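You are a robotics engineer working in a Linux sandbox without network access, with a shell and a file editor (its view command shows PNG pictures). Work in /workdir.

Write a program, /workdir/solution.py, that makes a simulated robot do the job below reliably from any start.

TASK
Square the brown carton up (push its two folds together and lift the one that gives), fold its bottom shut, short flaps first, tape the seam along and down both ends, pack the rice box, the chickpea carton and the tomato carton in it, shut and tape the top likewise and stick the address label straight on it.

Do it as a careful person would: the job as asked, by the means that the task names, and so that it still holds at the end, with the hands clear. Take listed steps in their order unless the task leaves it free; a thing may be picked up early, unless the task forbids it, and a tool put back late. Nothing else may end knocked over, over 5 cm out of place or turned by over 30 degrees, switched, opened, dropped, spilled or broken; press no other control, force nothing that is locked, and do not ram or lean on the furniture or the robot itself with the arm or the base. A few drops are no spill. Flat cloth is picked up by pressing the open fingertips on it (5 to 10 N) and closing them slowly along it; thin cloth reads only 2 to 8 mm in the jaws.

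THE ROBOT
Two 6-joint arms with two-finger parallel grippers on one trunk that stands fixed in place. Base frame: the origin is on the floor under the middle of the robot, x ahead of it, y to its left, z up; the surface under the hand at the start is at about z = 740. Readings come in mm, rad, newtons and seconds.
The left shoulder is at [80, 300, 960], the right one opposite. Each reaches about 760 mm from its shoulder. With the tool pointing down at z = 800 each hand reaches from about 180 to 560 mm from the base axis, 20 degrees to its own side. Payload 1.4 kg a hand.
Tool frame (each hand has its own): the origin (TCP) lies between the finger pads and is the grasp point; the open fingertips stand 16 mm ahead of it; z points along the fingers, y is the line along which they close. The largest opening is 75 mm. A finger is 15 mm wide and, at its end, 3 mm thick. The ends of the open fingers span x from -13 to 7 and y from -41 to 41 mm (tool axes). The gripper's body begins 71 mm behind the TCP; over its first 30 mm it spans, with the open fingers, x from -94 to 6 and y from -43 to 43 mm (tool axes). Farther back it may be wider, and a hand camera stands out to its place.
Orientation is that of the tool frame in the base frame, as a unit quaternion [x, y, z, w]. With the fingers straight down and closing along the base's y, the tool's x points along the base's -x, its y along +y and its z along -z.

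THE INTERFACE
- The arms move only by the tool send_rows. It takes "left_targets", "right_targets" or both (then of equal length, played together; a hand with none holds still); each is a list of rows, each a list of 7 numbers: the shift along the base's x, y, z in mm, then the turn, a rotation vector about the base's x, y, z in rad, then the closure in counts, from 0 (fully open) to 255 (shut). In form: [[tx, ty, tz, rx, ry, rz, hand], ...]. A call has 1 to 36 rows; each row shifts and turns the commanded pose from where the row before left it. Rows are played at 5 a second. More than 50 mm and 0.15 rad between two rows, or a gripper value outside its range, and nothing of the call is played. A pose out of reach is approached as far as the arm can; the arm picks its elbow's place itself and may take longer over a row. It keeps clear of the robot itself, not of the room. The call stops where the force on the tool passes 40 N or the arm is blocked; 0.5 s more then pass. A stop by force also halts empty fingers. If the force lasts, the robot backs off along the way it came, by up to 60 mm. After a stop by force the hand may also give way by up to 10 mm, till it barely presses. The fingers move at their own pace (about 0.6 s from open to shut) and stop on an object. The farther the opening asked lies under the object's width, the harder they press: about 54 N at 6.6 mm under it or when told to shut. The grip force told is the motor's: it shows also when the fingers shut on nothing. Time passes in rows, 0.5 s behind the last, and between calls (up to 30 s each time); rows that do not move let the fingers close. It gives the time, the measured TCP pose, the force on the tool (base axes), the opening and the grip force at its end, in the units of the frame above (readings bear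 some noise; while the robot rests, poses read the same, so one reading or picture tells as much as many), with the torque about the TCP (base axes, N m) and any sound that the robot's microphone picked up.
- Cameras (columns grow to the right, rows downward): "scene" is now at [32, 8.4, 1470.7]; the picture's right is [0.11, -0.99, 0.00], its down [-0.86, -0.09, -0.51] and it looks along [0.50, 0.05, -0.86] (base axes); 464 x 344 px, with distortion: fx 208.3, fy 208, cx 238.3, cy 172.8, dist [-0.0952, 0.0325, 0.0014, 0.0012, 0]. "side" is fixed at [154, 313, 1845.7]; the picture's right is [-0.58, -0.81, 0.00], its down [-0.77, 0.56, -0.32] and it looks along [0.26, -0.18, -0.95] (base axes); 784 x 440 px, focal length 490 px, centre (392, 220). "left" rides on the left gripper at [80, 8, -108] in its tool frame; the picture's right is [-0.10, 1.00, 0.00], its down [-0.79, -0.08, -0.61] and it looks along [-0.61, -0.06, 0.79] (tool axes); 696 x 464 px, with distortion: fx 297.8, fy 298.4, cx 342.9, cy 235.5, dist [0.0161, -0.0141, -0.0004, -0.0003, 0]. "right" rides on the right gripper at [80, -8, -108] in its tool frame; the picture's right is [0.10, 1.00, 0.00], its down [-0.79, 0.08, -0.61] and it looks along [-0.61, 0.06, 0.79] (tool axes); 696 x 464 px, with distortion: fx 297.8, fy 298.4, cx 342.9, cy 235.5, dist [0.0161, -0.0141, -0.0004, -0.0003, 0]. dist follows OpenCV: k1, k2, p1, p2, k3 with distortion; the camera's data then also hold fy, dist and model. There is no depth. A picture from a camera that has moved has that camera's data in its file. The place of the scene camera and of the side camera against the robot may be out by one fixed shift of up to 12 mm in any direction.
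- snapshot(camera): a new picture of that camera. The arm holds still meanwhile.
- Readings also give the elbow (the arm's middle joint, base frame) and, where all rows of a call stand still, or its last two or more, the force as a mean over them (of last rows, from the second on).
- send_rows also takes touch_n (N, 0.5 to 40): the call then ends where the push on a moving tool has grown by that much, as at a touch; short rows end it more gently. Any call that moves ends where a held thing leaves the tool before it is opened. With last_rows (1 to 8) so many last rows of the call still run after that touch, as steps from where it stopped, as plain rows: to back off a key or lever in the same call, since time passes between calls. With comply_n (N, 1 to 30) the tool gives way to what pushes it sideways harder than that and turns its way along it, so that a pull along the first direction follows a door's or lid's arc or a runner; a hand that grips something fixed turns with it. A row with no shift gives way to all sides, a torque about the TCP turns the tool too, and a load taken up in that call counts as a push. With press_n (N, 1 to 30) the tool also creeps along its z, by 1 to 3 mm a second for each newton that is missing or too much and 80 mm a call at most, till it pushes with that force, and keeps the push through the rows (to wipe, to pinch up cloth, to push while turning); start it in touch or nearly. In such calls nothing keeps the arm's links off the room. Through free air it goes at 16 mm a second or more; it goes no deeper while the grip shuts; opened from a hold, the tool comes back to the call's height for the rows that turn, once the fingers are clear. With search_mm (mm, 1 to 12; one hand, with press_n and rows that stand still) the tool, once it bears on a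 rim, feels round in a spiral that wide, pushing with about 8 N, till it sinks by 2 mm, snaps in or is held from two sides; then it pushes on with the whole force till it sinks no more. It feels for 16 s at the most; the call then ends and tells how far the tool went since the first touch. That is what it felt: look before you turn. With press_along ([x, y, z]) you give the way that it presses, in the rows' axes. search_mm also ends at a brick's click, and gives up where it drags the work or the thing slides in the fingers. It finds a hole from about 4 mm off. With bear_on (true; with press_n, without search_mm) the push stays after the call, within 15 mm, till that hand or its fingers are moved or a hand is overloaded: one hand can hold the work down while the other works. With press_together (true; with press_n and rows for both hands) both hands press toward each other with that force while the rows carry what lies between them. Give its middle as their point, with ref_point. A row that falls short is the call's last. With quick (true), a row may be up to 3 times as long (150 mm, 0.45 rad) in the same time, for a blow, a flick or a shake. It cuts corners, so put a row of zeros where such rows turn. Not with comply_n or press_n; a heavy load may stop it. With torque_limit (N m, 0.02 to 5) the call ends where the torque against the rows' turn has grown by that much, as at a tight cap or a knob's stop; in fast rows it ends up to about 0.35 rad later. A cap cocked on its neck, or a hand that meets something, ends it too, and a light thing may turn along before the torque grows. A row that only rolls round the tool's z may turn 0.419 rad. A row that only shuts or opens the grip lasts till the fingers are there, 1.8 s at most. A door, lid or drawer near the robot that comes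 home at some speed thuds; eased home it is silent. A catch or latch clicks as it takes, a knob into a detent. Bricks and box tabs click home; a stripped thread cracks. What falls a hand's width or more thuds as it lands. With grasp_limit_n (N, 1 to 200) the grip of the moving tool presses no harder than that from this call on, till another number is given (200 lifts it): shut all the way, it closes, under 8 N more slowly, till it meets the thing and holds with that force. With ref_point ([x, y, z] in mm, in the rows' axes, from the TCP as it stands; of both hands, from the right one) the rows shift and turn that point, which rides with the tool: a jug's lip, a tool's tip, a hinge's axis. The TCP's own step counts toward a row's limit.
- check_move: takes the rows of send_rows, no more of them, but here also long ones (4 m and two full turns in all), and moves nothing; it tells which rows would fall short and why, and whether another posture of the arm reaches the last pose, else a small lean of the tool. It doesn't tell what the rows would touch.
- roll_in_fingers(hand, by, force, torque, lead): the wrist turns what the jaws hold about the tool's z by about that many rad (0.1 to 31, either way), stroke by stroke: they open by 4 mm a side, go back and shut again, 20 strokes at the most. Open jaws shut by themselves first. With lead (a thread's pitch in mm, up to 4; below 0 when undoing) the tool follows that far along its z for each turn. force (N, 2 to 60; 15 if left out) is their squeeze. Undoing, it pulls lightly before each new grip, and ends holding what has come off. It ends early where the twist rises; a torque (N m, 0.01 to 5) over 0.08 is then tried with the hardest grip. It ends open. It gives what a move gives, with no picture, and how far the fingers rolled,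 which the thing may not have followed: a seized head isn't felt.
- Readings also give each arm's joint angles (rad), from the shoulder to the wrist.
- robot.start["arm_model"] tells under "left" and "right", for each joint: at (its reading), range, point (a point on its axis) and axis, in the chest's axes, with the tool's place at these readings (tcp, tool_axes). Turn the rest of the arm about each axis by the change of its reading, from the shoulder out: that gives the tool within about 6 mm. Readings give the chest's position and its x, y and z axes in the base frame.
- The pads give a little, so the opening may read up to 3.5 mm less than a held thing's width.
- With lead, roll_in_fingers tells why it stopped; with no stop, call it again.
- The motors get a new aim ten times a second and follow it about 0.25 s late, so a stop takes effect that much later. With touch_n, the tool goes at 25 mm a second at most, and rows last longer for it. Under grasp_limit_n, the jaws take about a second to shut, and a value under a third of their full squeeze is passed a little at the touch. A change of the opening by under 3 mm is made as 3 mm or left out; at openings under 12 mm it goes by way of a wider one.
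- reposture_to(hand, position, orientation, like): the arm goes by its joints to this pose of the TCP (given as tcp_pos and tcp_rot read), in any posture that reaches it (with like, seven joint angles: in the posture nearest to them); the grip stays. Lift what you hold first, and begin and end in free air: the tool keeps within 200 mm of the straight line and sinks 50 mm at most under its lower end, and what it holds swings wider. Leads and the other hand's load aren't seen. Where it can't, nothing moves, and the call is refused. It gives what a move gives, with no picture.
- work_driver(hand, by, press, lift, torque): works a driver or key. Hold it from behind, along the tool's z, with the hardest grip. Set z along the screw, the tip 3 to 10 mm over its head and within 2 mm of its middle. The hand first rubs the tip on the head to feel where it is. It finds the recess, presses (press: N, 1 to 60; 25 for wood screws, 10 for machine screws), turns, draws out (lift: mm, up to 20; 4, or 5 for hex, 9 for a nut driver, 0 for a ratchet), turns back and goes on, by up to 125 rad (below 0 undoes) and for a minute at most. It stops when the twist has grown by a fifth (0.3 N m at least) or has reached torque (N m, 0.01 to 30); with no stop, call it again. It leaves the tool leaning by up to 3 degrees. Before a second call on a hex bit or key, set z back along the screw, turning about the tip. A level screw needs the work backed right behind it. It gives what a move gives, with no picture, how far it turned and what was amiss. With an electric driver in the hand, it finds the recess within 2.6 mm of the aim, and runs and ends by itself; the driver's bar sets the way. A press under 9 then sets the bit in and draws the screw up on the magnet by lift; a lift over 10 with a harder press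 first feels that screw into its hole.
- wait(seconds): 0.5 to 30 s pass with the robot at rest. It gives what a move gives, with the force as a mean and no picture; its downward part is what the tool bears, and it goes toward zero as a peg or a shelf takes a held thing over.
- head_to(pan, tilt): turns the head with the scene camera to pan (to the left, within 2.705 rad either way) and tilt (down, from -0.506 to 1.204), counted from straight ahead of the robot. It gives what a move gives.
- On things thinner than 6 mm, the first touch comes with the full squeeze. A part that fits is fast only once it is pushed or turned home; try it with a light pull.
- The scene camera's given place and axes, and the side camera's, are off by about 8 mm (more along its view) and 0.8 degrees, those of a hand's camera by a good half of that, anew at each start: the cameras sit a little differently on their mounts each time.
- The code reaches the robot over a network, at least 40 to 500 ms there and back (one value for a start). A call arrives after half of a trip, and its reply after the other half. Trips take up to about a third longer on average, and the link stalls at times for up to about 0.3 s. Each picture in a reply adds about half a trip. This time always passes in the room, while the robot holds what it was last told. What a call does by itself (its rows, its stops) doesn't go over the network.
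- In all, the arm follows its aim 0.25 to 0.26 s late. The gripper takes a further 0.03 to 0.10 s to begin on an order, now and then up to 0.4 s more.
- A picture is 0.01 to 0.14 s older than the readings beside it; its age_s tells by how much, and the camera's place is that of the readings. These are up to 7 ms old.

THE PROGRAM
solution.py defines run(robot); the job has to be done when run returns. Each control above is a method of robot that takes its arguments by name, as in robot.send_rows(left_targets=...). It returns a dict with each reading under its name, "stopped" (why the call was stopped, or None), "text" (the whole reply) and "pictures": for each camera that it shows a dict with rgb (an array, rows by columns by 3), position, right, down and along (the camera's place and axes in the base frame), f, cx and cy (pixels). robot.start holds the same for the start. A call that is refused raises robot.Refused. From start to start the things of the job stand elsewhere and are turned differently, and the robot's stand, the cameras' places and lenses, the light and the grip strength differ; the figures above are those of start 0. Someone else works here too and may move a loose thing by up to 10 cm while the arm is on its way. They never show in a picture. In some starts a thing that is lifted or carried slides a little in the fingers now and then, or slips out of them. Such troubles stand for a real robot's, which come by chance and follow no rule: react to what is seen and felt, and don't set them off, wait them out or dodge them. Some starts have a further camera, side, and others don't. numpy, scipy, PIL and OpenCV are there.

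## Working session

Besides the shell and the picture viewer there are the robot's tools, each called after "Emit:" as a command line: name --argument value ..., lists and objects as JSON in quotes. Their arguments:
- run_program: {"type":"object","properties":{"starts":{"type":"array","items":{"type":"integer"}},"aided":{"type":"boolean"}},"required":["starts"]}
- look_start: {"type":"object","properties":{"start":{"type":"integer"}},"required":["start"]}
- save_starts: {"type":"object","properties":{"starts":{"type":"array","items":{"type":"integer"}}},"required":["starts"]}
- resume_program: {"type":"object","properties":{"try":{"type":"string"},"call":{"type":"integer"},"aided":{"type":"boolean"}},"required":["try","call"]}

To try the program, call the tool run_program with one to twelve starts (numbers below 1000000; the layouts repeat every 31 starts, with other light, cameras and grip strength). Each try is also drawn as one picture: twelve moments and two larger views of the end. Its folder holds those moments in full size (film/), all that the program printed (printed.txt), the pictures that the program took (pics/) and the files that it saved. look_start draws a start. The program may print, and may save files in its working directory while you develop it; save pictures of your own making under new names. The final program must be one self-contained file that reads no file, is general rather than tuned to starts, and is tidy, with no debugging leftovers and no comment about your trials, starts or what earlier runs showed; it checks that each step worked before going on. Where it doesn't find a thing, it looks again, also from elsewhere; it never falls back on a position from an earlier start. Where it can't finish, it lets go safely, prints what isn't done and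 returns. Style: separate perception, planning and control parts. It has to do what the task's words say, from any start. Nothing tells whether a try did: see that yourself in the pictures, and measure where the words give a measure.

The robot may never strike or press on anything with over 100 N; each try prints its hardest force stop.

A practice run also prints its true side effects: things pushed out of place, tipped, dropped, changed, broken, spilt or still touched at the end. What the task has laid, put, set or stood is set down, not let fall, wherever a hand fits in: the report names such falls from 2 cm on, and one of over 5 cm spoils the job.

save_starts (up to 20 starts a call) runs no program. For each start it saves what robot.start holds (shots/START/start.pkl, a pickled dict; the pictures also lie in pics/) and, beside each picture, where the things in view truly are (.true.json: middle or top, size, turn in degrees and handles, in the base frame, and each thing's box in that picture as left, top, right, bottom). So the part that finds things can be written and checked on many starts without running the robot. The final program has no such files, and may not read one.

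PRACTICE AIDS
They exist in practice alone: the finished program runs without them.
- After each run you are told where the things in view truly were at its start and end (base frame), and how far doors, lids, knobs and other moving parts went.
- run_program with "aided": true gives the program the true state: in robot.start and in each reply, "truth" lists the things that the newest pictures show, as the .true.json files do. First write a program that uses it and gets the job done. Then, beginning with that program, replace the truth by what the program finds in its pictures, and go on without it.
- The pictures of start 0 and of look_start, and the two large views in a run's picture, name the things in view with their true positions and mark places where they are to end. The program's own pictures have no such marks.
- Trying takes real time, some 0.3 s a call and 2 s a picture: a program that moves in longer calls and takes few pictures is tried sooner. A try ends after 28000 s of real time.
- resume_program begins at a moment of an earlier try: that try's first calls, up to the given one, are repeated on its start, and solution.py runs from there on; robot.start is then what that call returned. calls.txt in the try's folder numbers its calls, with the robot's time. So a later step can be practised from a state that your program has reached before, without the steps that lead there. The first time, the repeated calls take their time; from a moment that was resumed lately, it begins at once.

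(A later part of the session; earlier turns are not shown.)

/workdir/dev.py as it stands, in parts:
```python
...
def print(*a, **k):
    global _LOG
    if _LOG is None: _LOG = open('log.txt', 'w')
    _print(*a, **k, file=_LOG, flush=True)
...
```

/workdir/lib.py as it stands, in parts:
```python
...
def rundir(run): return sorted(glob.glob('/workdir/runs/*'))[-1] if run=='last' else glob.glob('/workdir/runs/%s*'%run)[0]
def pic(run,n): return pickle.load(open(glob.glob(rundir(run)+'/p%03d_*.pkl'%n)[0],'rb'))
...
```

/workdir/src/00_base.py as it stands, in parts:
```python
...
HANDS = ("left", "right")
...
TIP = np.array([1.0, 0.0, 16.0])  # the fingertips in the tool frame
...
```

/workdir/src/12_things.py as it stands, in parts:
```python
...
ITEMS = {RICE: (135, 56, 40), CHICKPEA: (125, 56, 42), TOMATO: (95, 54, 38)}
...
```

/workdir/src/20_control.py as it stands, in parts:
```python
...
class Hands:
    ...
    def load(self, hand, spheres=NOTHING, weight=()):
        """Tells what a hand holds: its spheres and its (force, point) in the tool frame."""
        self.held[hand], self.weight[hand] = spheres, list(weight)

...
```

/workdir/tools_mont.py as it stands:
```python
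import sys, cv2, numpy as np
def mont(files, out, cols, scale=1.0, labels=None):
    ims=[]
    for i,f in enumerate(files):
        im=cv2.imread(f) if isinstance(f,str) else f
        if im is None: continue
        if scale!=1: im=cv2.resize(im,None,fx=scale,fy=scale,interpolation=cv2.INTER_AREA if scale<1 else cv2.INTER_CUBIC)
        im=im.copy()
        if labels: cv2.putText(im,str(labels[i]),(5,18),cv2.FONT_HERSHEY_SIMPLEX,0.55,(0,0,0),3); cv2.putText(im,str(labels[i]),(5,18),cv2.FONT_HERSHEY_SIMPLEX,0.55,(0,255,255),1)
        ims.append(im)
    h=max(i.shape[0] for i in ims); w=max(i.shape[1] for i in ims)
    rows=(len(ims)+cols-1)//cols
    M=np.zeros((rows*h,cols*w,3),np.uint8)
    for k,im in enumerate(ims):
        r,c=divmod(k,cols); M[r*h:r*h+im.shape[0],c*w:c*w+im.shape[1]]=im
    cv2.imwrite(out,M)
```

```bash
cd /workdir; sed -n 250,476p src/30_job.py; cat src/40_run.py; cat dev.py e.py lib.py mk.sh
```

```text
        room = self.room
        if room.carton.tip == 90:
            self.turning = fittest((Turning(room, xy) for xy in Turning.PLACES), 0.55).checked()
            self.bring(self.turning.first, 30)
            self.transfer(lambda: Carrying(room, self.turning.side))
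        if room.carton.tip == 180:
            self.transfer(lambda: Carrying(room, self.turning.upright))

    # ---- flaps

    def fold_short(self):
        H = self.hands
        paths = self.approach(lambda: Creasing(self.room, np.linspace(-22, 174, 12))).paths
        H.play(paths, speed=80, rest=2)
        H.play({h: paths[h][-2:3:-2] + [raised(paths[h][2], 50)] for h in HANDS}, speed=120)
        H.settle(*HANDS)
        self.eyes.find_carton()

    def fold_long(self):
        H = self.hands
        self.bring_for(lambda room: Folding(room, -65), [((x, 0), 90) for x in (465, 440, 490)], 0.45)
        paths = self.approach(lambda: Folding(self.room, -65)).paths
        H.play({h: paths[h][:-1] for h in HANDS}, speed=70, rest=2)
        H.play({h: paths[h][-1:] for h in HANDS}, speed=120)
        H.settle(*HANDS)
        self.eyes.find_carton(self.room.carton.but(folded=True))

    def spread(self):
        H, room = self.hands, self.room
        self.bring(room.carton.but(xy=(max(450, room.edge + 70), 0), psi=90))
        paths = self.approach(lambda: Spreading(room)).paths
        H.play(paths, speed=90, rest=1)
        H.play({h: [raised(paths[h][-2], 20), raised(paths[h][-3], 70)] for h in HANDS}, speed=120)
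        H.settle(*HANDS)
        room.carton = room.carton.but(spread=40.0)
        self.rest(*HANDS)

    def shut_top(self):
        """The items leave room to crease the left short flap only; the right one is held till a long flap covers it."""
        H, room = self.hands, self.room
        paths = self.approach(lambda: Creasing(room, np.linspace(-65, 85, 9), 28)).paths
        c = room.carton
        hold, deep = short_flap_path("right", c, [97], 28)[0], short_flap_path("left", c, np.linspace(100, 172, 6))
        folding = Folding(room, -25, hold).checked().paths
        H.play(paths, speed=90)
        H.go("right", hold, pressed(hold, 8), speed=50)
        H.go("left", *deep, speed=70, rest=2)
        H.go("left", *deep[::-1], raised(short_flap_path("left", c, [60])[0], 70), speed=120)
        H.settle("left")
        room.carton = c.but(spread=0.0)
        H.move("left", folding["left"][0])
        H.go("left", *folding["left"][1:6], folding["left"][4], speed=70)
        H.go("right", hold, (hold[0] - hold[1][:, 2] * 140, hold[1]), speed=140)
        H.settle("right")
        H.move("right", folding["right"][0])
        H.go("right", *folding["right"][1:5], speed=70)
        H.play({h: folding[h][5:-1] for h in HANDS}, speed=70, rest=2)
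        H.play({h: folding[h][-1:] for h in HANDS}, speed=120)
        H.settle(*HANDS)
        self.eyes.find_carton(room.carton.but(folded=True))

    # ---- packing

    def pack(self, name):
        H, room, hand = self.hands, self.room, HAND_FOR[name]
        self.ready(name)
        choice = self.pick(name, lambda: Packing(room, name)).choice
        self.eyes.find_carton()
        way = Packing.way(room, name, *choice)
        H.move(hand, way[0])
        H.go(hand, *way[1:-1], speed=110)
        height = self.set_down(hand, way[-1], H.opening(hand) + 8)
        print('   rests', height)  # DEV
        H.go(hand, *way[-2:0:-1], speed=120)
        H.settle(hand)
        self.eyes.see_packed(hand, name)
        if name != RICE:
            self.rest(hand)

    # ---- tape and label

    def tape(self):
        H, room = self.hands, self.room
        self.bring_for(Taping, Taping.PLACES, 0.5)
        self.rest(*HANDS)
        self.ready(GUN)
        self.pick(GUN, lambda: Taking(room, GUN, TAPING_GRASP))
        self.eyes.find_carton()
        strip = Strip(H, self.eyes, Taping(room).checked())
        strip.begin()
        strip.first_half()
        strip.second_half()
        strip.cut()
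        self.put("right", self.holding["right"][2])
        self.rest("right")
        self.eyes.find_carton()
        self.eyes.find(GUN)

    def take_label(self, plan):
        H = self.hands
        H.set_opening("left", 26)
        H.move("left", plan.taking(self.room.poses[FEEDER], 60, 30))
        label = self.eyes.close_up("left", FEEDER)
        if label is None:
            raise Failure("the label is not before the hand")
        H.go("left", plan.taking(label, 35), speed=80, rest=1)
        H.settle("left")
        label = self.eyes.close_up("left", FEEDER) or label
        for back in (0, 5, 9):
            H.go("left", plan.taking(label, back), speed=50, rest=1)
            if H.grip("left", 0, grasp_limit_n=20) < 2:
                break
            H.grip("left", 26)
        H.go("left", plan.taking(label, back, 25), speed=30)
        H.go("left", plan.taking(label, back, 90), speed=60)
        H.picture("left")  # DEV
        H.picture("scene")  # DEV

    def label(self):
        H, room = self.hands, self.room
        self.eyes.find(FEEDER)
        plan = Labelling(room).checked()
        self.take_label(plan)
        H.move("left", plan.laying(100))
        H.go("left", plan.laying(70, -13), speed=60, rest=1)
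        H.settle("left")
        plan.aim_at(self.eyes.close_up("left", "carton") or room.carton)
        H.go("left", *[plan.laying(z, -13 * min(z / 48, 1) ** 2) for z in (60, 45, 30, 15, 6)], speed=40)
        H.picture("scene")  # DEV
        H.set_opening("right", 0)
        H.move("right", raised(plan.pressing(-35, 0), 40))
        level = self.touch_down("right", plan.pressing(-35, 0))
        H.go("right", pressed(raised(plan.pressing(-35, 0), level), 5), speed=40)
        H.grip("left", 14)
        H.go("left", plan.laying(8, 30), speed=20)
        H.go("left", plan.laying(40, 80), speed=80)
        self.rest("left")
        H.picture("scene")  # DEV
        for spot in ((-42, 22), (-42, -22), (0, -22), (0, 22), (42, 22), (42, -22)):
            H.shift("right", EZ * 22, speed=100)
            H.go("right", raised(plan.pressing(*spot), level + 12), speed=100)
            H.go("right", raised(plan.pressing(*spot), level - 12), touch_n=4)
            H.goal["right"] = H.pose("right")
        H.shift("right", EZ * 50, speed=100)
        self.rest("right")
        self.eyes.find_carton()


class Strip:
    """Lays one strip of tape with the gun that the right hand holds."""
    FORCE = 7.0

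    def __init__(self, hands, eyes, plan):
        self.hands, self.eyes, self.plan = hands, eyes, plan

    def roll(self, *steps, **options):
        self.hands.go("right", *[self.plan.at(*step) for step in steps], **options)
        roller(self, self.plan)  # DEV

    def correct(self, axis, along, height):
        """Corrects the roller's readings on one axis by the place where it is known to touch."""
        self.plan.offset[axis] += (self.plan.roller(self.hands.pose("right")) - vec(along, 0, height))[axis]

    def feel(self, axis, *steps):
        self.roll(*steps, speed=30, rest=1)
        self.correct(axis, *steps[-1][:2])

    def begin(self):
        """Finds the roller's height on the table, holds the long flaps down and sets the roller in line with the seam."""
        H, plan = self.hands, self.plan
        along, height, nose = plan.beside
        H.move("right", plan.at(along, height + 60, nose)[:2])
        self.roll((along, height + 18, nose), speed=80, rest=1)
        H.settle("right")
        self.roll((along, height - 20, nose), touch_n=4)
        self.correct(2, along, height)
        H.picture("scene")  # DEV
        self.roll((along, height + 30, nose), (-plan.WALL - 45, 10, nose), speed=100)
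        H.set_opening("left", 75)
        H.move("left", plan.on_seam(80, 56))
        H.go("left", plan.on_seam(48, 47), *[pressed(plan.on_seam(z, tilt), force) for z, tilt, force in
                                             ((25, 42, 4), (2, 40, 10), (0, 40, 13))], speed=50, rest=1)
        self.roll((-plan.WALL - 12, ROLLER_RADIUS + 12, nose), speed=80, rest=1)
        self.eyes.find_roller(plan, "left")

    def first_half(self):
        H, plan, force, r = self.hands, self.plan, self.FORCE, ROLLER_RADIUS
        wall, tail, nose, corner = -plan.WALL, -plan.TAIL, plan.FIRST_NOSE, -Carton.END + 9
        self.roll((wall - 22, 0, nose), (wall - 22, tail, nose), speed=80, rest=1)
        self.feel(0, (wall, tail, nose, (force, 0)))
        self.roll((wall, tail, nose, (force, 0)), (wall, -12, nose, (force, 0)), speed=22)
        self.feel(2, (wall, -6, nose, (4, 0)), (wall, -2, nose, (1, 0)), (wall, r + 3, nose), (corner, r + 3, nose),
                  (corner, r, nose, (0, force)))
        H.picture("left")  # DEV
        self.roll((corner, r, nose, (0, force)), (plan.stops[0][0], r, plan.stops[0][1], (0, force)), speed=40)
        H.picture("left")  # DEV
        H.go("left", plan.on_seam(5, 40), plan.on_seam(60, 50), speed=100)
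        H.picture("left")  # DEV
        H.settle("left")
        H.room.carton = plan.carton.but(shut=1 if plan.carton.tip == 90 else 2, folded=False)
        H.move("left", REST["left"])

    def second_half(self):
        H, plan, force, r = self.hands, self.plan, self.FORCE, ROLLER_RADIUS
        end, wall, level = Carton.END, plan.WALL, plan.level
        for along, nose in plan.stops[1:-1]:
            self.roll((along, r, nose, (0, force - 1)), speed=60)
            self.eyes.find_roller(plan, "scene")
        self.feel(2, (plan.stops[-1][0], r, level, (0, force - 1)))
        H.picture("scene")  # DEV
        H.set_opening("left", 0)
        H.move("left", raised(plan.hold, 35))
        H.go("left", plan.hold, pressed(plan.hold, 15), speed=50, rest=1)
        self.roll((end - 6, r, level, (0, force - 1)), speed=30)
        self.feel(0, (end - 4, r, level, (0, 1)), (wall + 4, r + 2, level), (wall + 8, -10, level - 4),
                  (wall, -10, level - 4, (-force, 0)))
        self.roll((wall, -10, level - 4, (-force, 0)), (wall, -plan.TAIL, level - 16, (-force, 0)), speed=22)
        self.roll((wall + 10, -plan.TAIL, level - 16), speed=40)
        H.go("left", plan.hold, raised(plan.hold, 35), speed=100)
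        H.settle("left")
        H.move("left", REST["left"])

    def cut(self):
        """Drawn away from the wall, the tape parts at the blade."""
        wall, tail = self.plan.WALL, self.plan.TAIL
        self.roll((wall + 20, -tail, 50), (wall + 60, 20 - tail, 35), (wall + 60, 70, 20), speed=120)
        self.hands.settle("right")


def run(robot):
    job = Job(robot)
    steps = job.steps()
    for k, (_, step) in enumerate(steps):
        try:
            job.persist(step)
        except (Failure, robot.Refused) as failure:
            print("Not done: %s (%s)." % ("; ".join(name for name, _ in steps[k:]), failure))
            break
    try:
        job.let_go()
    except (Failure, robot.Refused) as failure:
        print("The hands may not be clear (%s)." % failure)


# ---- development hooks
import pickle, os, sys
np.set_printoptions(precision=1, suppress=True, linewidth=200)
DEV = dict(n=0, truth={}, log=[])
_LOG = None
_print = print
def print(*a, **k):
    global _LOG
    if _LOG is None: _LOG = open('log.txt', 'w')
    _print(*a, **k, file=_LOG, flush=True)
def _trace(s, part):
    DEV['n'] += 1
    o = s.read
    extra = [l for l in o['text'].split('\n') if not l.startswith(('stops so far', 'clock', 'left_', 'right_', 'chest', 'head pan')) and 'joints allow' not in l]
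    out = '%3d t%5.1f' % (DEV['n'], o['clock'])
    for h in part:
        p, R = s.pose(h)
        out += ' | %s %s e%s r%s F%s o%.1f' % (h[0], np.round(s.aim[h][0]).astype(int), p - s.aim[h][0], np.round(np.degrees(rotvec(R @ s.aim[h][1].T))).astype(int), np.round(s.force(h)).astype(int), s.opening(h))
    print(out.replace('  ', ' ').replace('[ ', '['), _short(' ; '.join(extra))[:300])
    DEV['log'].append((DEV['n'], {k: v for k, v in o.items() if k not in ('pictures', 'text')}, dict(s.aim), dict(s.closure)))
    if not DRY: pickle.dump(DEV['log'], open('reads.pkl', 'wb'))
def _seen(s, camera, reply):
    DEV['n'] += 1
    for t in reply.get('truth', []) or []:
        DEV['truth'][t['name']] = t
    DEV['last_truth'] = {t['name']: t for t in reply.get('truth', []) or []}
    pic = reply['pictures'][camera]
    if DRY: return
    cv2.imwrite('p%03d_%s.jpg' % (DEV['n'], camera), pic['rgb'][:, :, ::-1] if camera in ('scene', 'side') else pic['rgb'][::-1, ::-1, ::-1], [1, 92])
    pickle.dump(dict(pic=pic, truth=DEV['last_truth'], tag=DEV.pop('tag', {}), room=room_state(s.room), held=dict(s.held), read={k: v for k, v in s.read.items() if k not in ('pictures', 'text', 'arm_model')}), open('p%03d_%s.pkl' % (DEV['n'], camera), 'wb'))
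    print('%3d picture %s' % (DEV['n'], camera))
Hands.trace = _trace
Hands.seen = _seen
def _short(t):
    import re
    t = re.sub(r'stopped in row (\d+) \((\w)\w+ hand\): the force on the tool changed by as much.*?tool got', r'TOUCH\1\2', t)
    t = t.replace(' (the readings are from after the stop); the commanded pose is now the measured one', '').replace('the force on the tool passed its limit at', 'FORCE')
    return t.replace(' hand out of reach, approached as far as the arm can', ' OUT').replace(' (1 is at the shoulder)', '')
DRY = 'dry' in os.getcwd()
if DRY: Strip.correct = lambda *a: None
LOCAL = {'': ('centre', (0, 0, -86.75)), ' back wall': ('centre', (0, 0, 86.75)), ' left wall': ('centre', (121.75, 0, 0)), ' right wall': ('centre', (-121.75, 0, 0))}
for _e, _k in ((' top flap', -1), (' bottom flap', 1)):
    LOCAL.update({' front' + _e: ('pivot', (0, 50.5 * _k, -86.75)), ' back' + _e: ('pivot', (0, 50.5 * _k, 86.75)), ' left' + _e: ('pivot', (121.75, 47 * _k, 0)), ' right' + _e: ('pivot', (-121.75, 47 * _k, 0))})
def true_carton(T, c):
    """the carton c moved to where the truth has it; and the worst misfit"""
    pairs = []
    for n, (key, loc) in LOCAL.items():
        t = T.get('brown carton' + n)
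        if t is None: continue
        loc = np.array(loc, float)
        if c.flat:
            k = (loc[2] + 86.75) / 173.5; loc = vec(np.clip(loc[0], -120, 120) - 170 * k, loc[1], 0)
        pairs.append((loc, np.array(t[key])))
        if 'front' in n or 'back' in n:
            if 'flap' in n: a = np.array(t['axis']); a = a * np.sign(a @ c.left); pairs += [(loc + EX * k, np.array(t[key]) + a * k) for k in (-120, 120)]
    if len(pairs) < 2: return None, 0
    A = np.array([turn(EX, c.tip) @ a for a, b in pairs]); B = np.array([b for a, b in pairs])
    a, b = A - A.mean(0), B - B.mean(0)
    psi = np.degrees(np.arctan2(np.sum(a[:, 0] * b[:, 1] - a[:, 1] * b[:, 0]), np.sum(a[:, :2] * b[:, :2])))
    R = turn(EZ, psi); new = c.but(xy=B.mean(0) - R @ A.mean(0), psi=psi)
    return new, np.abs(new.centre + A @ R.T - B).max()
def angles(T):
    return ' '.join('%s=%d' % (''.join(w[0] for w in n.split()[2:]), t['now']) for n, t in sorted(T.items()) if 'now' in t)
EDGES = np.array([(545,368,235),(552,356,228),(528,469,284),(583,406,332),(570,358,288),(659,227,276),(680,339,320),(583,266,280),(649,341,324),(689,317,300),(538,325,228),(592,394,268),(608,245,296),(734,218,378),(542,345,276),(584,454,284),(577,229,228),(618,220,270),(504,272,288),(570,258,272),(658,221,268),(635,267,268),(674,339,336),(639,257,304),(606,314,270),(520,308,240),(564,332,232),(571,268,276),(669,275,328),(620,358,328),(629,171,284)])
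TNAME = {GUN: 'red tape gun', FEEDER: 'address label'}
class TruthEyes:
    def __init__(s, H, room): s.H, s.room = H, room
    def look(s, cam='scene', **tag):
        DEV['tag'] = tag; s.H.picture(cam); T = dict(DEV['last_truth'])
        return T
    def survey(s):
        for t in s.H.robot.start['truth']: DEV['truth'][t['name']] = t
        if not DRY:
            for pan in (0.5, -0.5, 0):
                s.H.robot.head_to(pan=pan, tilt=1.1); DEV['n'] += 1; s.look(what='survey')
        T = DEV['truth']; room = s.room
        for n in list(ITEMS) + [GUN, FEEDER]: room.poses[n] = s.pose(T, n)
        room.carton = true_carton(T, Carton((0, 0), 90, flat=True))[0]
        room.edge = float(min(EDGES, key=lambda e: np.linalg.norm(room.poses[FEEDER][0][:2] - e[:2]))[2])
        print('   edge', room.edge)
    def pose(s, T, n):
        t = T[TNAME.get(n, n)]; R = turn(EZ, t['yaw'])
        if n in ITEMS and n in s.room.poses and R[:, 0] @ s.room.poses[n][1][:, 0] < 0: R = turn(EZ, t['yaw'] + 180)
        if n in s.room.poses: print('   %s off' % n, np.array(t['centre']) - s.room.poses[n][0], round(heading((s.room.poses[n][1].T @ R)[:, 0])), 'tilt', t.get('tilt'))
        return np.array(t['centre']), R
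    def find(s, n):
        if DRY: return
        T = s.look(what=n)
        if TNAME.get(n, n) in T: s.room.poses[n] = s.pose(T, n)
        else: print('   NOT SEEN', n)
    def close_up(s, hand, n):
        if DRY: return s.room.carton if n == 'carton' else s.room.poses[n]
        T = s.look(hand, what=n)
        if n == 'carton': return None
        if TNAME.get(n, n) not in T: print('   NOT SEEN', n); return None
        pose = s.pose(T, n)
        if np.linalg.norm(pose[0] - s.room.poses[n][0]) > 30: return None
        s.room.poses[n] = pose
        return pose
    def see_packed(s, hand, n):
        if DRY: return
        t = s.look(hand, what='packed').get(n)
        if t: print('   packed', n, s.room.carton.offsets(np.array(t['centre'])), t['yaw'], t.get('tilt'))
    def find_carton(s, expected=None):
        c = s.room.carton = expected or s.room.carton
        if DRY: return c
        T = s.look(what='carton'); new, miss = true_carton(T, c)
        if new is None: print('   NOT SEEN carton'); return c
        print('   carton tip %d' % c.tip, new.centre[:2], '%.1f' % new.psi, 'off', (new.centre - c.centre)[:2], '%.1f' % (new.psi - c.psi), 'miss %d' % miss, angles(T))
        if miss > 40: raise SystemExit('carton is not as expected')
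        s.room.carton = new
        return new
    def find_roller(s, plan, cam):
        if DRY: return
        s.look(cam, what='roller'); tr = true_roller(s.H, plan, DEV['last_truth'])
        if tr is not None and cam == 'left': plan.offset[1] += plan.roller(s.H.pose('right'))[1] - tr[1] + plan.DRIFT * plan.FIRST_NOSE
        print('     ROLLER', cam, plan.roller(s.H.pose('right')), 'true', tr, 'off', plan.offset)
def true_roller(H, plan, T):
    c = plan.carton; g = compose(H.pose('right'), inverse(TAPING_GRASP)); t = T.get('red tape gun')
    if not t or 'handles' not in t: return None
    d = unit(np.array(t['handles'][0]) - t['centre']); d0 = unit(g[1] @ vec(-93.2, -17.6, 0)); Rt = Rot.from_rotvec(np.cross(d0, d)).as_matrix() @ g[1]
    return (true_carton(T, c)[0] or c).offsets(np.array(t['centre']) + Rt @ ROLLER)
def roller(strip, plan):
    if not DRY: print('     roller', plan.roller(strip.hands.pose('right')), 'off', plan.offset)
if 'Eyes' not in globals(): Eyes = TruthEyes
def room_state(room):
    return dict(vars(room), carton=room.carton and {k: getattr(room.carton, k) for k in ('centre', 'psi', 'tip', 'flat', 'shut', 'spread', 'folded')})
def load_room(room, st):
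    vars(room).update(st); c = st['carton'] and dict(st['carton'])
    room.carton = c and Carton(c.pop('centre'), **c)
    return room
def mark(J, k, label=''):
    st = dict(k=k, hands={k: v for k, v in vars(J.hands).items() if k not in ('robot', 'room', 'read')}, room=room_state(J.room), holding=J.holding, gun_home=J.gun_home,
              workplace=J.workplace and (J.workplace.flat.centre, J.workplace.keep_clear, J.workplace.flat.psi), truth=DEV['truth'], eyes={k: v for k, v in vars(J.eyes).items() if k not in ('H', 'hands', 'room')})
    pickle.dump(st, open('state%03d.pkl' % DEV['n'], 'wb')); print('=== MARK', DEV['n'], 'step', k, label, 't', round(J.hands.read['clock']))
def resume(robot, run, call):
    import glob
    J = Job(robot); d = glob.glob('/workdir/runs/%s*' % run)[0]; st = pickle.load(open(d + '/state%03d.pkl' % call, 'rb'))
    vars(J.hands).update(st['hands']); load_room(J.room, st['room']); J.holding, J.gun_home, DEV['truth'] = st['holding'], st['gun_home'], st['truth']; vars(J.eyes).update(st['eyes'])
    if st['workplace']: J.workplace = Workplace.__new__(Workplace); J.workplace.flat = Carton(st['workplace'][0], st['workplace'][2], flat=True); J.workplace.keep_clear = st['workplace'][1]
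    DEV['log'] = [x for x in pickle.load(open(d + '/reads.pkl', 'rb')) if x[0] <= call]; DEV['n'] = call
    return J, st['k']
def steps(J, first=0, last=99, tries=3):
    for k, (name, step) in list(enumerate(J.steps()))[first:last + 1]:
        mark(J, k, name); J.persist(step, tries)
    mark(J, k + 1, 'end')
    if last == 99: J.let_go()
def run(robot):
    import traceback
    try: exp(robot)
    except BaseException: print('!!! ' + traceback.format_exc()[-700:])
def exp(robot):
    steps(Job(robot),tries=1 if DRY else 3)
import glob,pickle,json,sys,os
for f in sorted(glob.glob('/workdir/src/*.py')): exec(compile(open(f).read(),f,'exec'))
from tools_mont import mont
np.set_printoptions(precision=1,suppress=True,linewidth=200)
def start(i): return pickle.load(open(f'/workdir/shots/{i}/start.pkl','rb'))
def truth(i):
    T={}
    for f in glob.glob(f'/workdir/shots/{i}/pics/*.true.json'):
        for t in json.load(open(f))['things']: T[t['name']]=t
    return T
def rundir(run): return sorted(glob.glob('/workdir/runs/*'))[-1] if run=='last' else glob.glob('/workdir/runs/%s*'%run)[0]
def pic(run,n): return pickle.load(open(glob.glob(rundir(run)+'/p%03d_*.pkl'%n)[0],'rb'))
def plots(series,cols=3,w=330,h=230,out='/workdir/v/a.png'):
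    """series: list of (title, [(x,y),...])"""
    rows=(len(series)+cols-1)//cols; im=np.full((rows*h,cols*w,3),255,np.uint8)
    C=[(200,0,0),(0,0,220),(0,150,0),(0,140,220),(150,0,150),(0,0,0)]
    for k,(t,xs) in enumerate(series):
        X=np.concatenate([x for x,y in xs]);Y=np.concatenate([y for x,y in xs]); x0,x1,y0,y1=X.min(),X.max()+1e-9,Y.min(),Y.max()+1e-9
        ox,oy=(k%cols)*w,(k//cols)*h
        P=lambda x,y:(int(ox+10+(x-x0)/(x1-x0)*(w-20)),int(oy+h-10-(y-y0)/(y1-y0)*(h-35)))
        cv2.rectangle(im,P(x0,y0),P(x1,y1),(180,180,180))
        if x0<0<x1: cv2.line(im,P(0,y0),P(0,y1),(200,200,200))
        if y0<0<y1: cv2.line(im,P(x0,0),P(x1,0),(200,200,200))
        for j,(x,y) in enumerate(xs):
            for u,v in zip(x,y): cv2.circle(im,P(u,v),2,C[j%6],-1)
        cv2.putText(im,'%s x[%.3g,%.3g] y[%.3g,%.3g]'%(t,x0,x1,y0,y1),(ox+5,oy+15),0,0.42,(0,0,0))
    cv2.imwrite(out,im)
def true_room(T):
    room=Room()
    for n in ITEMS:
        room.poses[n]=(np.array(T[n]['centre']),turn(EZ,T[n]['yaw']))
    if 'red tape gun' in T: room.poses[GUN]=(np.array(T['red tape gun']['centre']),turn(EZ,T['red tape gun']['yaw']))
    l=T['address label']; Rl=turn(EZ,l['yaw']); room.poses[FEEDER]=(np.array(l['centre']),Rl)
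    room.carton=Carton(T['brown carton']['centre'],T['brown carton']['yaw']+180,flat=True)
    room.edge=min(room.parts(n)[0].moved(room.poses[n]).corners()[:,0].min() for n in ITEMS)
    return room
#!/bin/bash
cd /workdir; cat src/*.py dev.py e.py > solution.py; python3 -m py_compile solution.py
```

```bash
cd /workdir; cat ov.sh lg.sh show.py; ls runs | tail -12; for s in 95 98 100 109 111; do echo == $s; awk '/MARK.*step 5/,/MARK.*step 6/' runs/056_start$s*/log.txt | cut -c1-230 | head -16; done
```

```text
#!/bin/bash
# overview of a run's log: ov.sh 056_start95 [from-step [to-step]]
d=$(ls -d /workdir/runs/$1* | head -1)
awk -v a=${2:-0} -v b=${3:-99} '/^=== MARK/{k=$5} k>=a&&k<=b' $d/log.txt | grep -v -E "picture|^ *[0-9]+ t *[0-9]|roller|^  File|^    [a-z~^]*[ ~^]*$" | sed -E 's/ +/ /g; s/=== MARK/\n#/; s/(bbf|fbf|lbf|rbf|btf|ftf|ltf|rtf)=-?[0-2] ?//g; s/bw=[0-9]+ ?//; s/ carton tip/C/; s/ tilt 0//; s/ plan / /' | tr '\n' '|' | sed 's/||#/\n#/g' | cut -c1-${4:-700}; echo
#!/bin/bash
d=$(ls -d /workdir/runs/${1:-}* | tail -1); grep -v "picture" $d/log.txt | cut -c1-${2:-230}
import sys,glob,os,re
from tools_mont import *
# usage: show.py run cols scale pattern...
run=sys.argv[1]
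d=sorted(glob.glob('/workdir/runs/*'),key=lambda s:s)[-1] if run=='last' else glob.glob('/workdir/runs/%s*'%run)[0]
cols=int(sys.argv[2]); sc=float(sys.argv[3]); fs=[]
for p in sys.argv[4:]:
    if p.isdigit(): fs+=sorted(glob.glob(d+'/p%03d_*.jpg'%int(p)))
    elif re.fullmatch(r'\d+-\d+',p):
        a,b=map(int,p.split('-')); fs+=[f for f in sorted(glob.glob(d+'/p*_*.jpg')) if a<=int(os.path.basename(f)[1:4])<=b]
    else: fs+=sorted(glob.glob(d+'/'+p))
mont(fs,'/workdir/v/a.png',cols,sc,[os.path.basename(f)[:-4] for f in fs]); print(d,len(fs))
052_start20
053_start20
054_start20
055_start20
056_start100
056_start102
056_start106
056_start109
056_start111
056_start93
056_start95
056_start98
== 95
=== MARK 96 step 5 fold the long bottom flaps t 199
    plan Folding 0.73
 97 t204.7 | l [334 -58 997] e[-5.3 -2.5 -2.4] r[0 0 0] F[0 -1 0] o0.0 
 98 t209.1 | r [586 -80 1032] e[-1.4 -1.  0.9] r[0 0 0] F[0 1 0] o0.0 
 99 picture scene
   carton tip 90 [477.1  -1. ] 89.5 off [0. 0.] 0.0 miss 1 bbf=0 btf=1 bw=91 fbf=0 ftf=0 lbf=93 ltf=0 lw=88 rbf=93 rw=88
100 t214.1 | l [437 -59 934] e[2.5 -0.8 1.7] r[0 0 -1] F[-1 0 1] o0.0 | r [498 -79 933] e[4.1 -0.4 2. ] r[0 -1 0] F[1 0 2] o0.0 
101 t215.7 | l [437 -59 1009] e[2.4 0.5 -2.4] r[0 0 0] F[0 1 -1] o0.0 | r [498 -79 1008] e[0.9 0.3 -2.5] r[0 0 0] F[-1 -1 -2] o0.0 
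102 picture scene
   carton tip 90 [556.1 -25.8] 80.0 off [ 79.  -24.9] -9.4 miss 2 bbf=31 btf=1 bw=92 fbf=0 ftf=0 lbf=93 ltf=0 lw=87 rbf=93 rw=87
=== MARK 102 step 6 tape the bottom t 216
== 98
=== MARK 85 step 5 fold the long bottom flaps t 178
    plan Folding 0.74
 86 t183.9 | l [328 -48 1001] e[-1.  0.5 1.4] r[0 0 0] F[0 0 1] o0.3 
 87 t188.0 | r [577 -82 1032] e[0.4 -1.8 2.7] r[0 -1 0] F[-1 0 0] o0.0 
 88 picture scene
   carton tip 90 [471.5   2.5] 86.6 off [0. 0.] 0.0 miss 1 bbf=0 btf=0 bw=91 fbf=0 ftf=0 lbf=93 ltf=1 lw=88 rbf=88 rw=88
 89 t192.9 | l [432 -55 938] e[6.2 -5.6 13.7] r[-1 -3 0] F[-3 1 8] o0.3 | r [489 -77 933] e[7. -1.4 2. ] r[0 -2 -1] F[3 -3 2] o0.0 
 90 t194.4 | l [432 -55 1013] e[-0.4 -0. -3.7] r[0 0 0] F[-1 1 0] o0.3 | r [489 -77 1008] e[0.1 -0.2 -2.5] r[0 0 0] F[1 -1 -1] o0.0 
 91 picture scene
   carton tip 90 [562.1 -12. ] 74.7 off [ 90.6 -14.5] -11.9 miss 2 bbf=25 btf=1 bw=92 fbf=0 ftf=-1 lbf=93 lw=87 rbf=88 rtf=0 rw=87
=== MARK 91 step 6 tape the bottom t 194
== 100
=== MARK 96 step 5 fold the long bottom flaps t 194
    plan Folding 0.76
 97 t199.5 | l [301 -62 997] e[-1.  1.3 3.8] r[0 0 0] F[1 0 0] o0.0 
 98 t203.7 | r [554 -86 1035] e[-0.2 -1.5 1.3] r[0 0 0] F[-4 0 -2] o0.0 
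 99 picture scene
   carton tip 90 [444.3  -7.5] 89.1 off [0. 0.] 0.0 miss 2 bbf=-1 btf=0 bw=92 fbf=-1 ftf=0 lbf=103 ltf=1 lw=87 rbf=104
100 t208.6 | l [405 -64 934] e[-1.4 -2.1 -2.7] r[0 1 0] F[0 -1 2] o0.0 | r [465 -85 936] e[3.5 0.4 1.7] r[0 -1 0] F[0 0 1] o0.0 
101 t210.1 | l [405 -64 1009] e[0.5 -2.7 -3.4] r[0 1 0] F[0 1 -1] o0.0 | r [465 -85 1011] e[1.2 0.1 -2.3] r[0 0 0] F[0 0 -1] o0.0 
102 picture scene
   carton tip 90 [518.8 -28. ] 84.6 off [ 74.5 -20.5] -4.5 miss 2 bbf=25 btf=0 bw=92 fbf=0 ftf=0 lbf=94 ltf=1 lw=87 rbf=94
=== MARK 102 step 6 tape the bottom t 210
== 109
=== MARK 85 step 5 fold the long bottom flaps t 170
    plan Folding 0.81
 86 t175.4 | l [283 -56 997] e[-1.6 0.3 0.8] r[0 0 0] F[1 -1 0] o0.0 
 87 t179.5 | r [536 -77 1035] e[-0. -0.8 -0.3] r[0 -1 0] F[-3 -1 -1] o0.0 
 88 picture scene
   carton tip 90 [425.6  -0. ] 89.6 off [ 0.  -0.3] -0.1 miss 1 bbf=0 btf=0 bw=91 fbf=1 ftf=0 lbf=91 lw=88 rbf=92 rtf=0 rw=88
 89 t184.1 | l [387 -56 934] e[-0.9 -3.4 1. ] r[-1 0 0] F[-1 0 1] o0.0 | r [448 -77 936] e[4.2 0.5 4.1] r[0 -1 -1] F[1 1 1] o0.0 
 90 t185.5 | l [387 -56 1009] e[1.9 -1.6 -1. ] r[0 0 0] F[1 0 -1] o0.0 | r [448 -77 1011] e[1.8 1.6 -0.8] r[0 0 0] F[0 -1 0] o0.0 
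 91 picture scene
   carton tip 90 [501.1 -30. ] 76.6 off [ 75.5 -30. ] -13.0 miss 2 bbf=32 btf=1 bw=92 fbf=6 ftf=0 lbf=90 lw=87 rbf=92 rtf=0 rw=87
=== MARK 91 step 6 tape the bottom t 186
== 111
=== MARK 99 step 5 fold the long bottom flaps t 217
    plan Folding 0.83
100 t222.9 | l [239 -34 997] e[-0.8 -2.4 -0.2] r[0 0 0] F[-1 -1 0] o0.0 
101 t226.8 | r [493 -44 1035] e[1.2 -1.7 2.2] r[1 0 0] F[1 1 1] o0.0 
102 picture scene
   carton tip 90 [377.8  28. ] 92.6 off [0. 0.] 0.0 miss 1 bbf=0 btf=1 bw=91 fbf=1 ftf=0 lbf=90 ltf=1 lw=88 rbf=88 rw=88
103 t232.0 | l [343 -29 934] e[7.8 -9.9 20.2] r[-5 -3 0] F[-1 0 5] o0.0 | r [404 -48 936] e[12.6 4.7 10.4] r[2 -4 -1] F[1 0 6] o0.0 
104 t233.6 | l [343 -29 1009] e[2.7 0.9 -2.7] r[0 0 0] F[1 -1 -1] o0.0 | r [404 -48 1011] e[1.6 1.7 -3.4] r[0 0 0] F[0 0 -1] o0.0 
105 picture scene
   carton tip 90 [397.4  22.4] 88.4 off [19.6 -5.6] -4.2 miss 1 bbf=41 btf=0 bw=91 fbf=42 ftf=0 lbf=90 ltf=1 lw=89 rbf=88 rw=89
=== MARK 105 step 6 tape the bottom t 234
```

```bash
cd /workdir; awk '/MARK.*step 12/,/MARK.*step 13/' runs/056_start111*/log.txt | cut -c1-230; ls runs/056_start111*/ | grep -v "^p[0-9]" | tr '\n' ' '; ls runs/056_start111*/film; sed -n 240,275p runs/056_start111*/calls.txt | cut -c1-150
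```

```text
=== MARK 245 step 12 shut the top t 584
    plan Creasing 0.91
246 t590.1 | l [456 191 873] e[0.5 0.4 0.8] r[0 0 1] F[-1 -1 1] o0.0 
247 t595.1 | r [466 -186 873] e[1.6 1.1 2.4] r[0 0 0] F[-2 0 0] o0.0 
248 picture scene
   carton tip 270 [447.9   2.5] 87.6 off [-0.2 -0.8] 0.5 miss 2 btf=1 bw=92 ftf=-1 lbf=89 ltf=-38 lw=87 rbf=89 rtf=-34 rw=87
    plan Folding 0.74
249 t600.6 | l [450 74 856] e[2. -3.  3.7] r[-1 -1 -1] F[0 0 3] o0.0 | r [472 -69 856] e[-1.4 -3.4 1.9] r[0 0 0] F[-2 -2 4] o0.0 
250 t602.2 | r [462 -79 832] e[12.  8.8 12.9] r[4 -3 1] F[0 1 9] o0.0 
251 t605.3 | l [450 115 796] e[2.3 -11.  -0.1] r[-2 0 -1] F[-1 -2 0] o0.0 
252 t608.7 | l [449 83 949] e[-0.5 1.2 -1.3] r[0 0 0] F[-1 0 0] o0.0 
253 t613.6 | l [306 -10 915] e[-1.3 -2.2 -0.2] r[0 0 0] F[0 -1 1] o0.0 
254 t617.1 | l [388 -14 907] e[-1.6 1. -3.8] r[1 1 0] F[-1 1 0] o0.0 
255 t619.1 | r [460 -160 950] e[0.8 -2.7 -2.6] r[0 0 0] F[1 0 0] o0.0 
256 t622.4 | r [557 -40 949] e[-1.3 -2.1 2.6] r[0 0 0] F[-2 0 1] o0.0 
257 t625.2 | r [490 -38 905] e[1.6 1.4 -2.7] r[0 0 0] F[1 1 0] o0.0 
258 t627.7 | l [409 -14 853] e[-5.  0.2 -2.6] r[1 1 0] F[-7 3 4] o0.0 | r [469 -37 850] e[7.5 4.4 9.2] r[1 -3 0] F[2 1 3] o0.0 
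259 t629.4 | l [409 -14 928] e[-3.8 1.8 -4.3] r[1 1 0] F[-1 0 0] o0.0 | r [469 -37 925] e[0.4 0.2 -2.1] r[0 -1 0] F[0 0 -1] o0.0 
260 picture scene
   carton tip 270 [512.9  -9. ] 76.8 off [ 65.  -11.5] -10.8 miss 2 bbf=90 btf=0 bw=92 fbf=90 ftf=-1 ltf=92 lw=87 rbf=89 rtf=57 rw=87
=== MARK 260 step 13 tape the top t 629
calls.txt film film.png log.txt pics printed.txt reads.pkl solution.py state000.pkl state008.pkl state050.pkl state084.pkl state091.pkl state099.pkl state105.pkl state166.pkl state187.pkl state194.pkl state211.pkl state228.pkl state245.pkl state260.pkl state321.pkl state367.pkl state382.pkl 00_0s.png
01_79s.png
02_164s.png
03_307s.png
04_396s.png
05_480s.png
06_630s.png
07_673s.png
08_736s.png
09_799s.png
10_844s.png
11_905s.png
240 573.0 s send_rows
241 574.7 s send_rows
242 576.4 s send_rows
243 578.7 s send_rows
244 579.0 s snapshot
245 584.2 s send_rows
246 590.1 s send_rows
247 595.1 s send_rows
248 595.5 s snapshot
249 600.6 s send_rows
250 602.2 s send_rows
251 605.3 s send_rows
252 608.7 s send_rows
253 613.6 s send_rows
254 617.1 s send_rows
255 619.1 s send_rows
256 622.4 s send_rows
257 625.2 s send_rows
258 627.7 s send_rows
259 629.4 s send_rows
260 629.7 s snapshot
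261 635.0 s send_rows
262 639.1 s send_rows
263 639.5 s snapshot
264 641.2 s send_rows
265 646.5 s send_rows
266 649.0 s send_rows
267 649.3 s snapshot
268 654.1 s send_rows
269 658.0 s send_rows
270 658.3 s snapshot
271 664.7 s send_rows
272 665.1 s snapshot
273 666.7 s send_rows
274 667.0 s snapshot
275 669.0 s send_rows
```

```bash
cd /workdir; cat > t27.py <<'E'
from lib import *
L=pickle.load(open(rundir('056_start111')+'/reads.pkl','rb'))
for n,r,aim,cl in L:
    if 249<=n<=258:
        o=''
        for h in HANDS:
            p=np.array(r[h+'_tcp_pos']);R=Rot.from_quat(r[h+'_tcp_rot']).as_matrix()
            o+=' %s tip %s z%s F%s'%(h[0],p+R@TIP,np.round(R[:,2]*10),np.array(r[h+'_ft_force']))
        print(n,o)
for n in (244,248,260):
    P=pic('056_start111',n)
    for k,t in P['truth'].items():
        if k in ITEMS: print(n,k,t['centre'],t['yaw'],t.get('tilt'))
E
python3 t27.py; python3 show.py 056_start111 3 1.2 244 248 260; grep -i -E "pushed|side eff|hardest|mass" runs/056_start111*/printed.txt | head; python3 -c "
import json;print(json.dumps(json.load(open('/workdir/shots/3/pics/000_scene.true.json'))['things'][0])[:900])"
```

```text
249  l tip [453.4  60.2 848.4] z[ 1. -7. -7.] F[-0.2  0.3  3.1] r tip [471.7 -61.7 846.5] z[ 1.  7. -7.] F[-2.5 -2.4  3.8]
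250  l tip [453.   59.6 848.7] z[ 1. -7. -7.] F[-1.2 -0.2  2.6] r tip [475.7 -60.9 832.8] z[ 1.  7. -7.] F[0.  1.3 8.7]
251  l tip [455.  102.3 779.8] z[  2.  -2. -10.] F[-1.2 -2.   0.2] r tip [475.5 -60.9 832.5] z[ 1.  7. -7.] F[-0.1  1.1  8.1]
252  l tip [450.2  71.8 937.8] z[ 1. -8. -6.] F[-0.7 -0.5 -0.4] r tip [475.3 -61.  832.3] z[ 1.  7. -7.] F[-0.3  0.3  6.9]
253  l tip [315.  -19.2 905.5] z[ 7. -4. -6.] F[ 0.  -1.   1.1] r tip [475.4 -60.5 832.1] z[ 1.  7. -7.] F[-1.3  0.9  7.6]
254  l tip [396.8 -19.5 893.1] z[ 7. -4. -6.] F[-0.8  0.6  0. ] r tip [475.2 -60.6 832. ] z[ 1.  7. -7.] F[-0.2  1.   7.1]
255  l tip [396.7 -19.5 892.9] z[ 7. -4. -6.] F[-1.5 -0.4 -0.3] r tip [ 462.3 -153.3  934.7] z[ 1.  6. -8.] F[ 1.   0.1 -0.4]
256  l tip [396.6 -19.4 892.9] z[ 7. -4. -6.] F[-0.3 -0.4  0.2] r tip [561.1 -29.4 944.2] z[ 3.  8. -4.] F[-2.4  0.3  0.6]
257  l tip [396.6 -19.4 892.9] z[ 7. -4. -6.] F[-0.6  0.1  0.1] r tip [496.9 -23.  894.4] z[ 3.  8. -4.] F[0.7 0.6 0.5]
258  l tip [414.7 -21.2 839.9] z[ 7. -4. -6.] F[-6.6  2.8  4.3] r tip [481.7 -19.  852.5] z[ 3.  9. -4.] F[1.7 1.1 3.3]
244 rice box [491.0, -31.0, 767.0] -93.0 3
244 chickpea carton [404.0, -24.0, 769.0] -91.0 3
244 tomato carton [446.0, -28.0, 808.0] -94.0 4
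248 rice box [491.0, -31.0, 767.0] -93.0 3
248 chickpea carton [404.0, -24.0, 769.0] -91.0 3
248 tomato carton [446.0, -28.0, 808.0] -94.0 4
260 rice box [550.0, -50.0, 767.0] -104.0 3
260 chickpea carton [466.0, -27.0, 768.0] -102.0 3
260 tomato carton [506.0, -38.0, 807.0] -104.0 4
/workdir/runs/056_start111 3
{"name": "brown carton", "centre": [481.0, 167.0, 742.0], "size": [240.0, 101.0, 4.0], "yaw": -76.0, "tilt": 0, "foot_top_z": [740.0, 743.0]}
```

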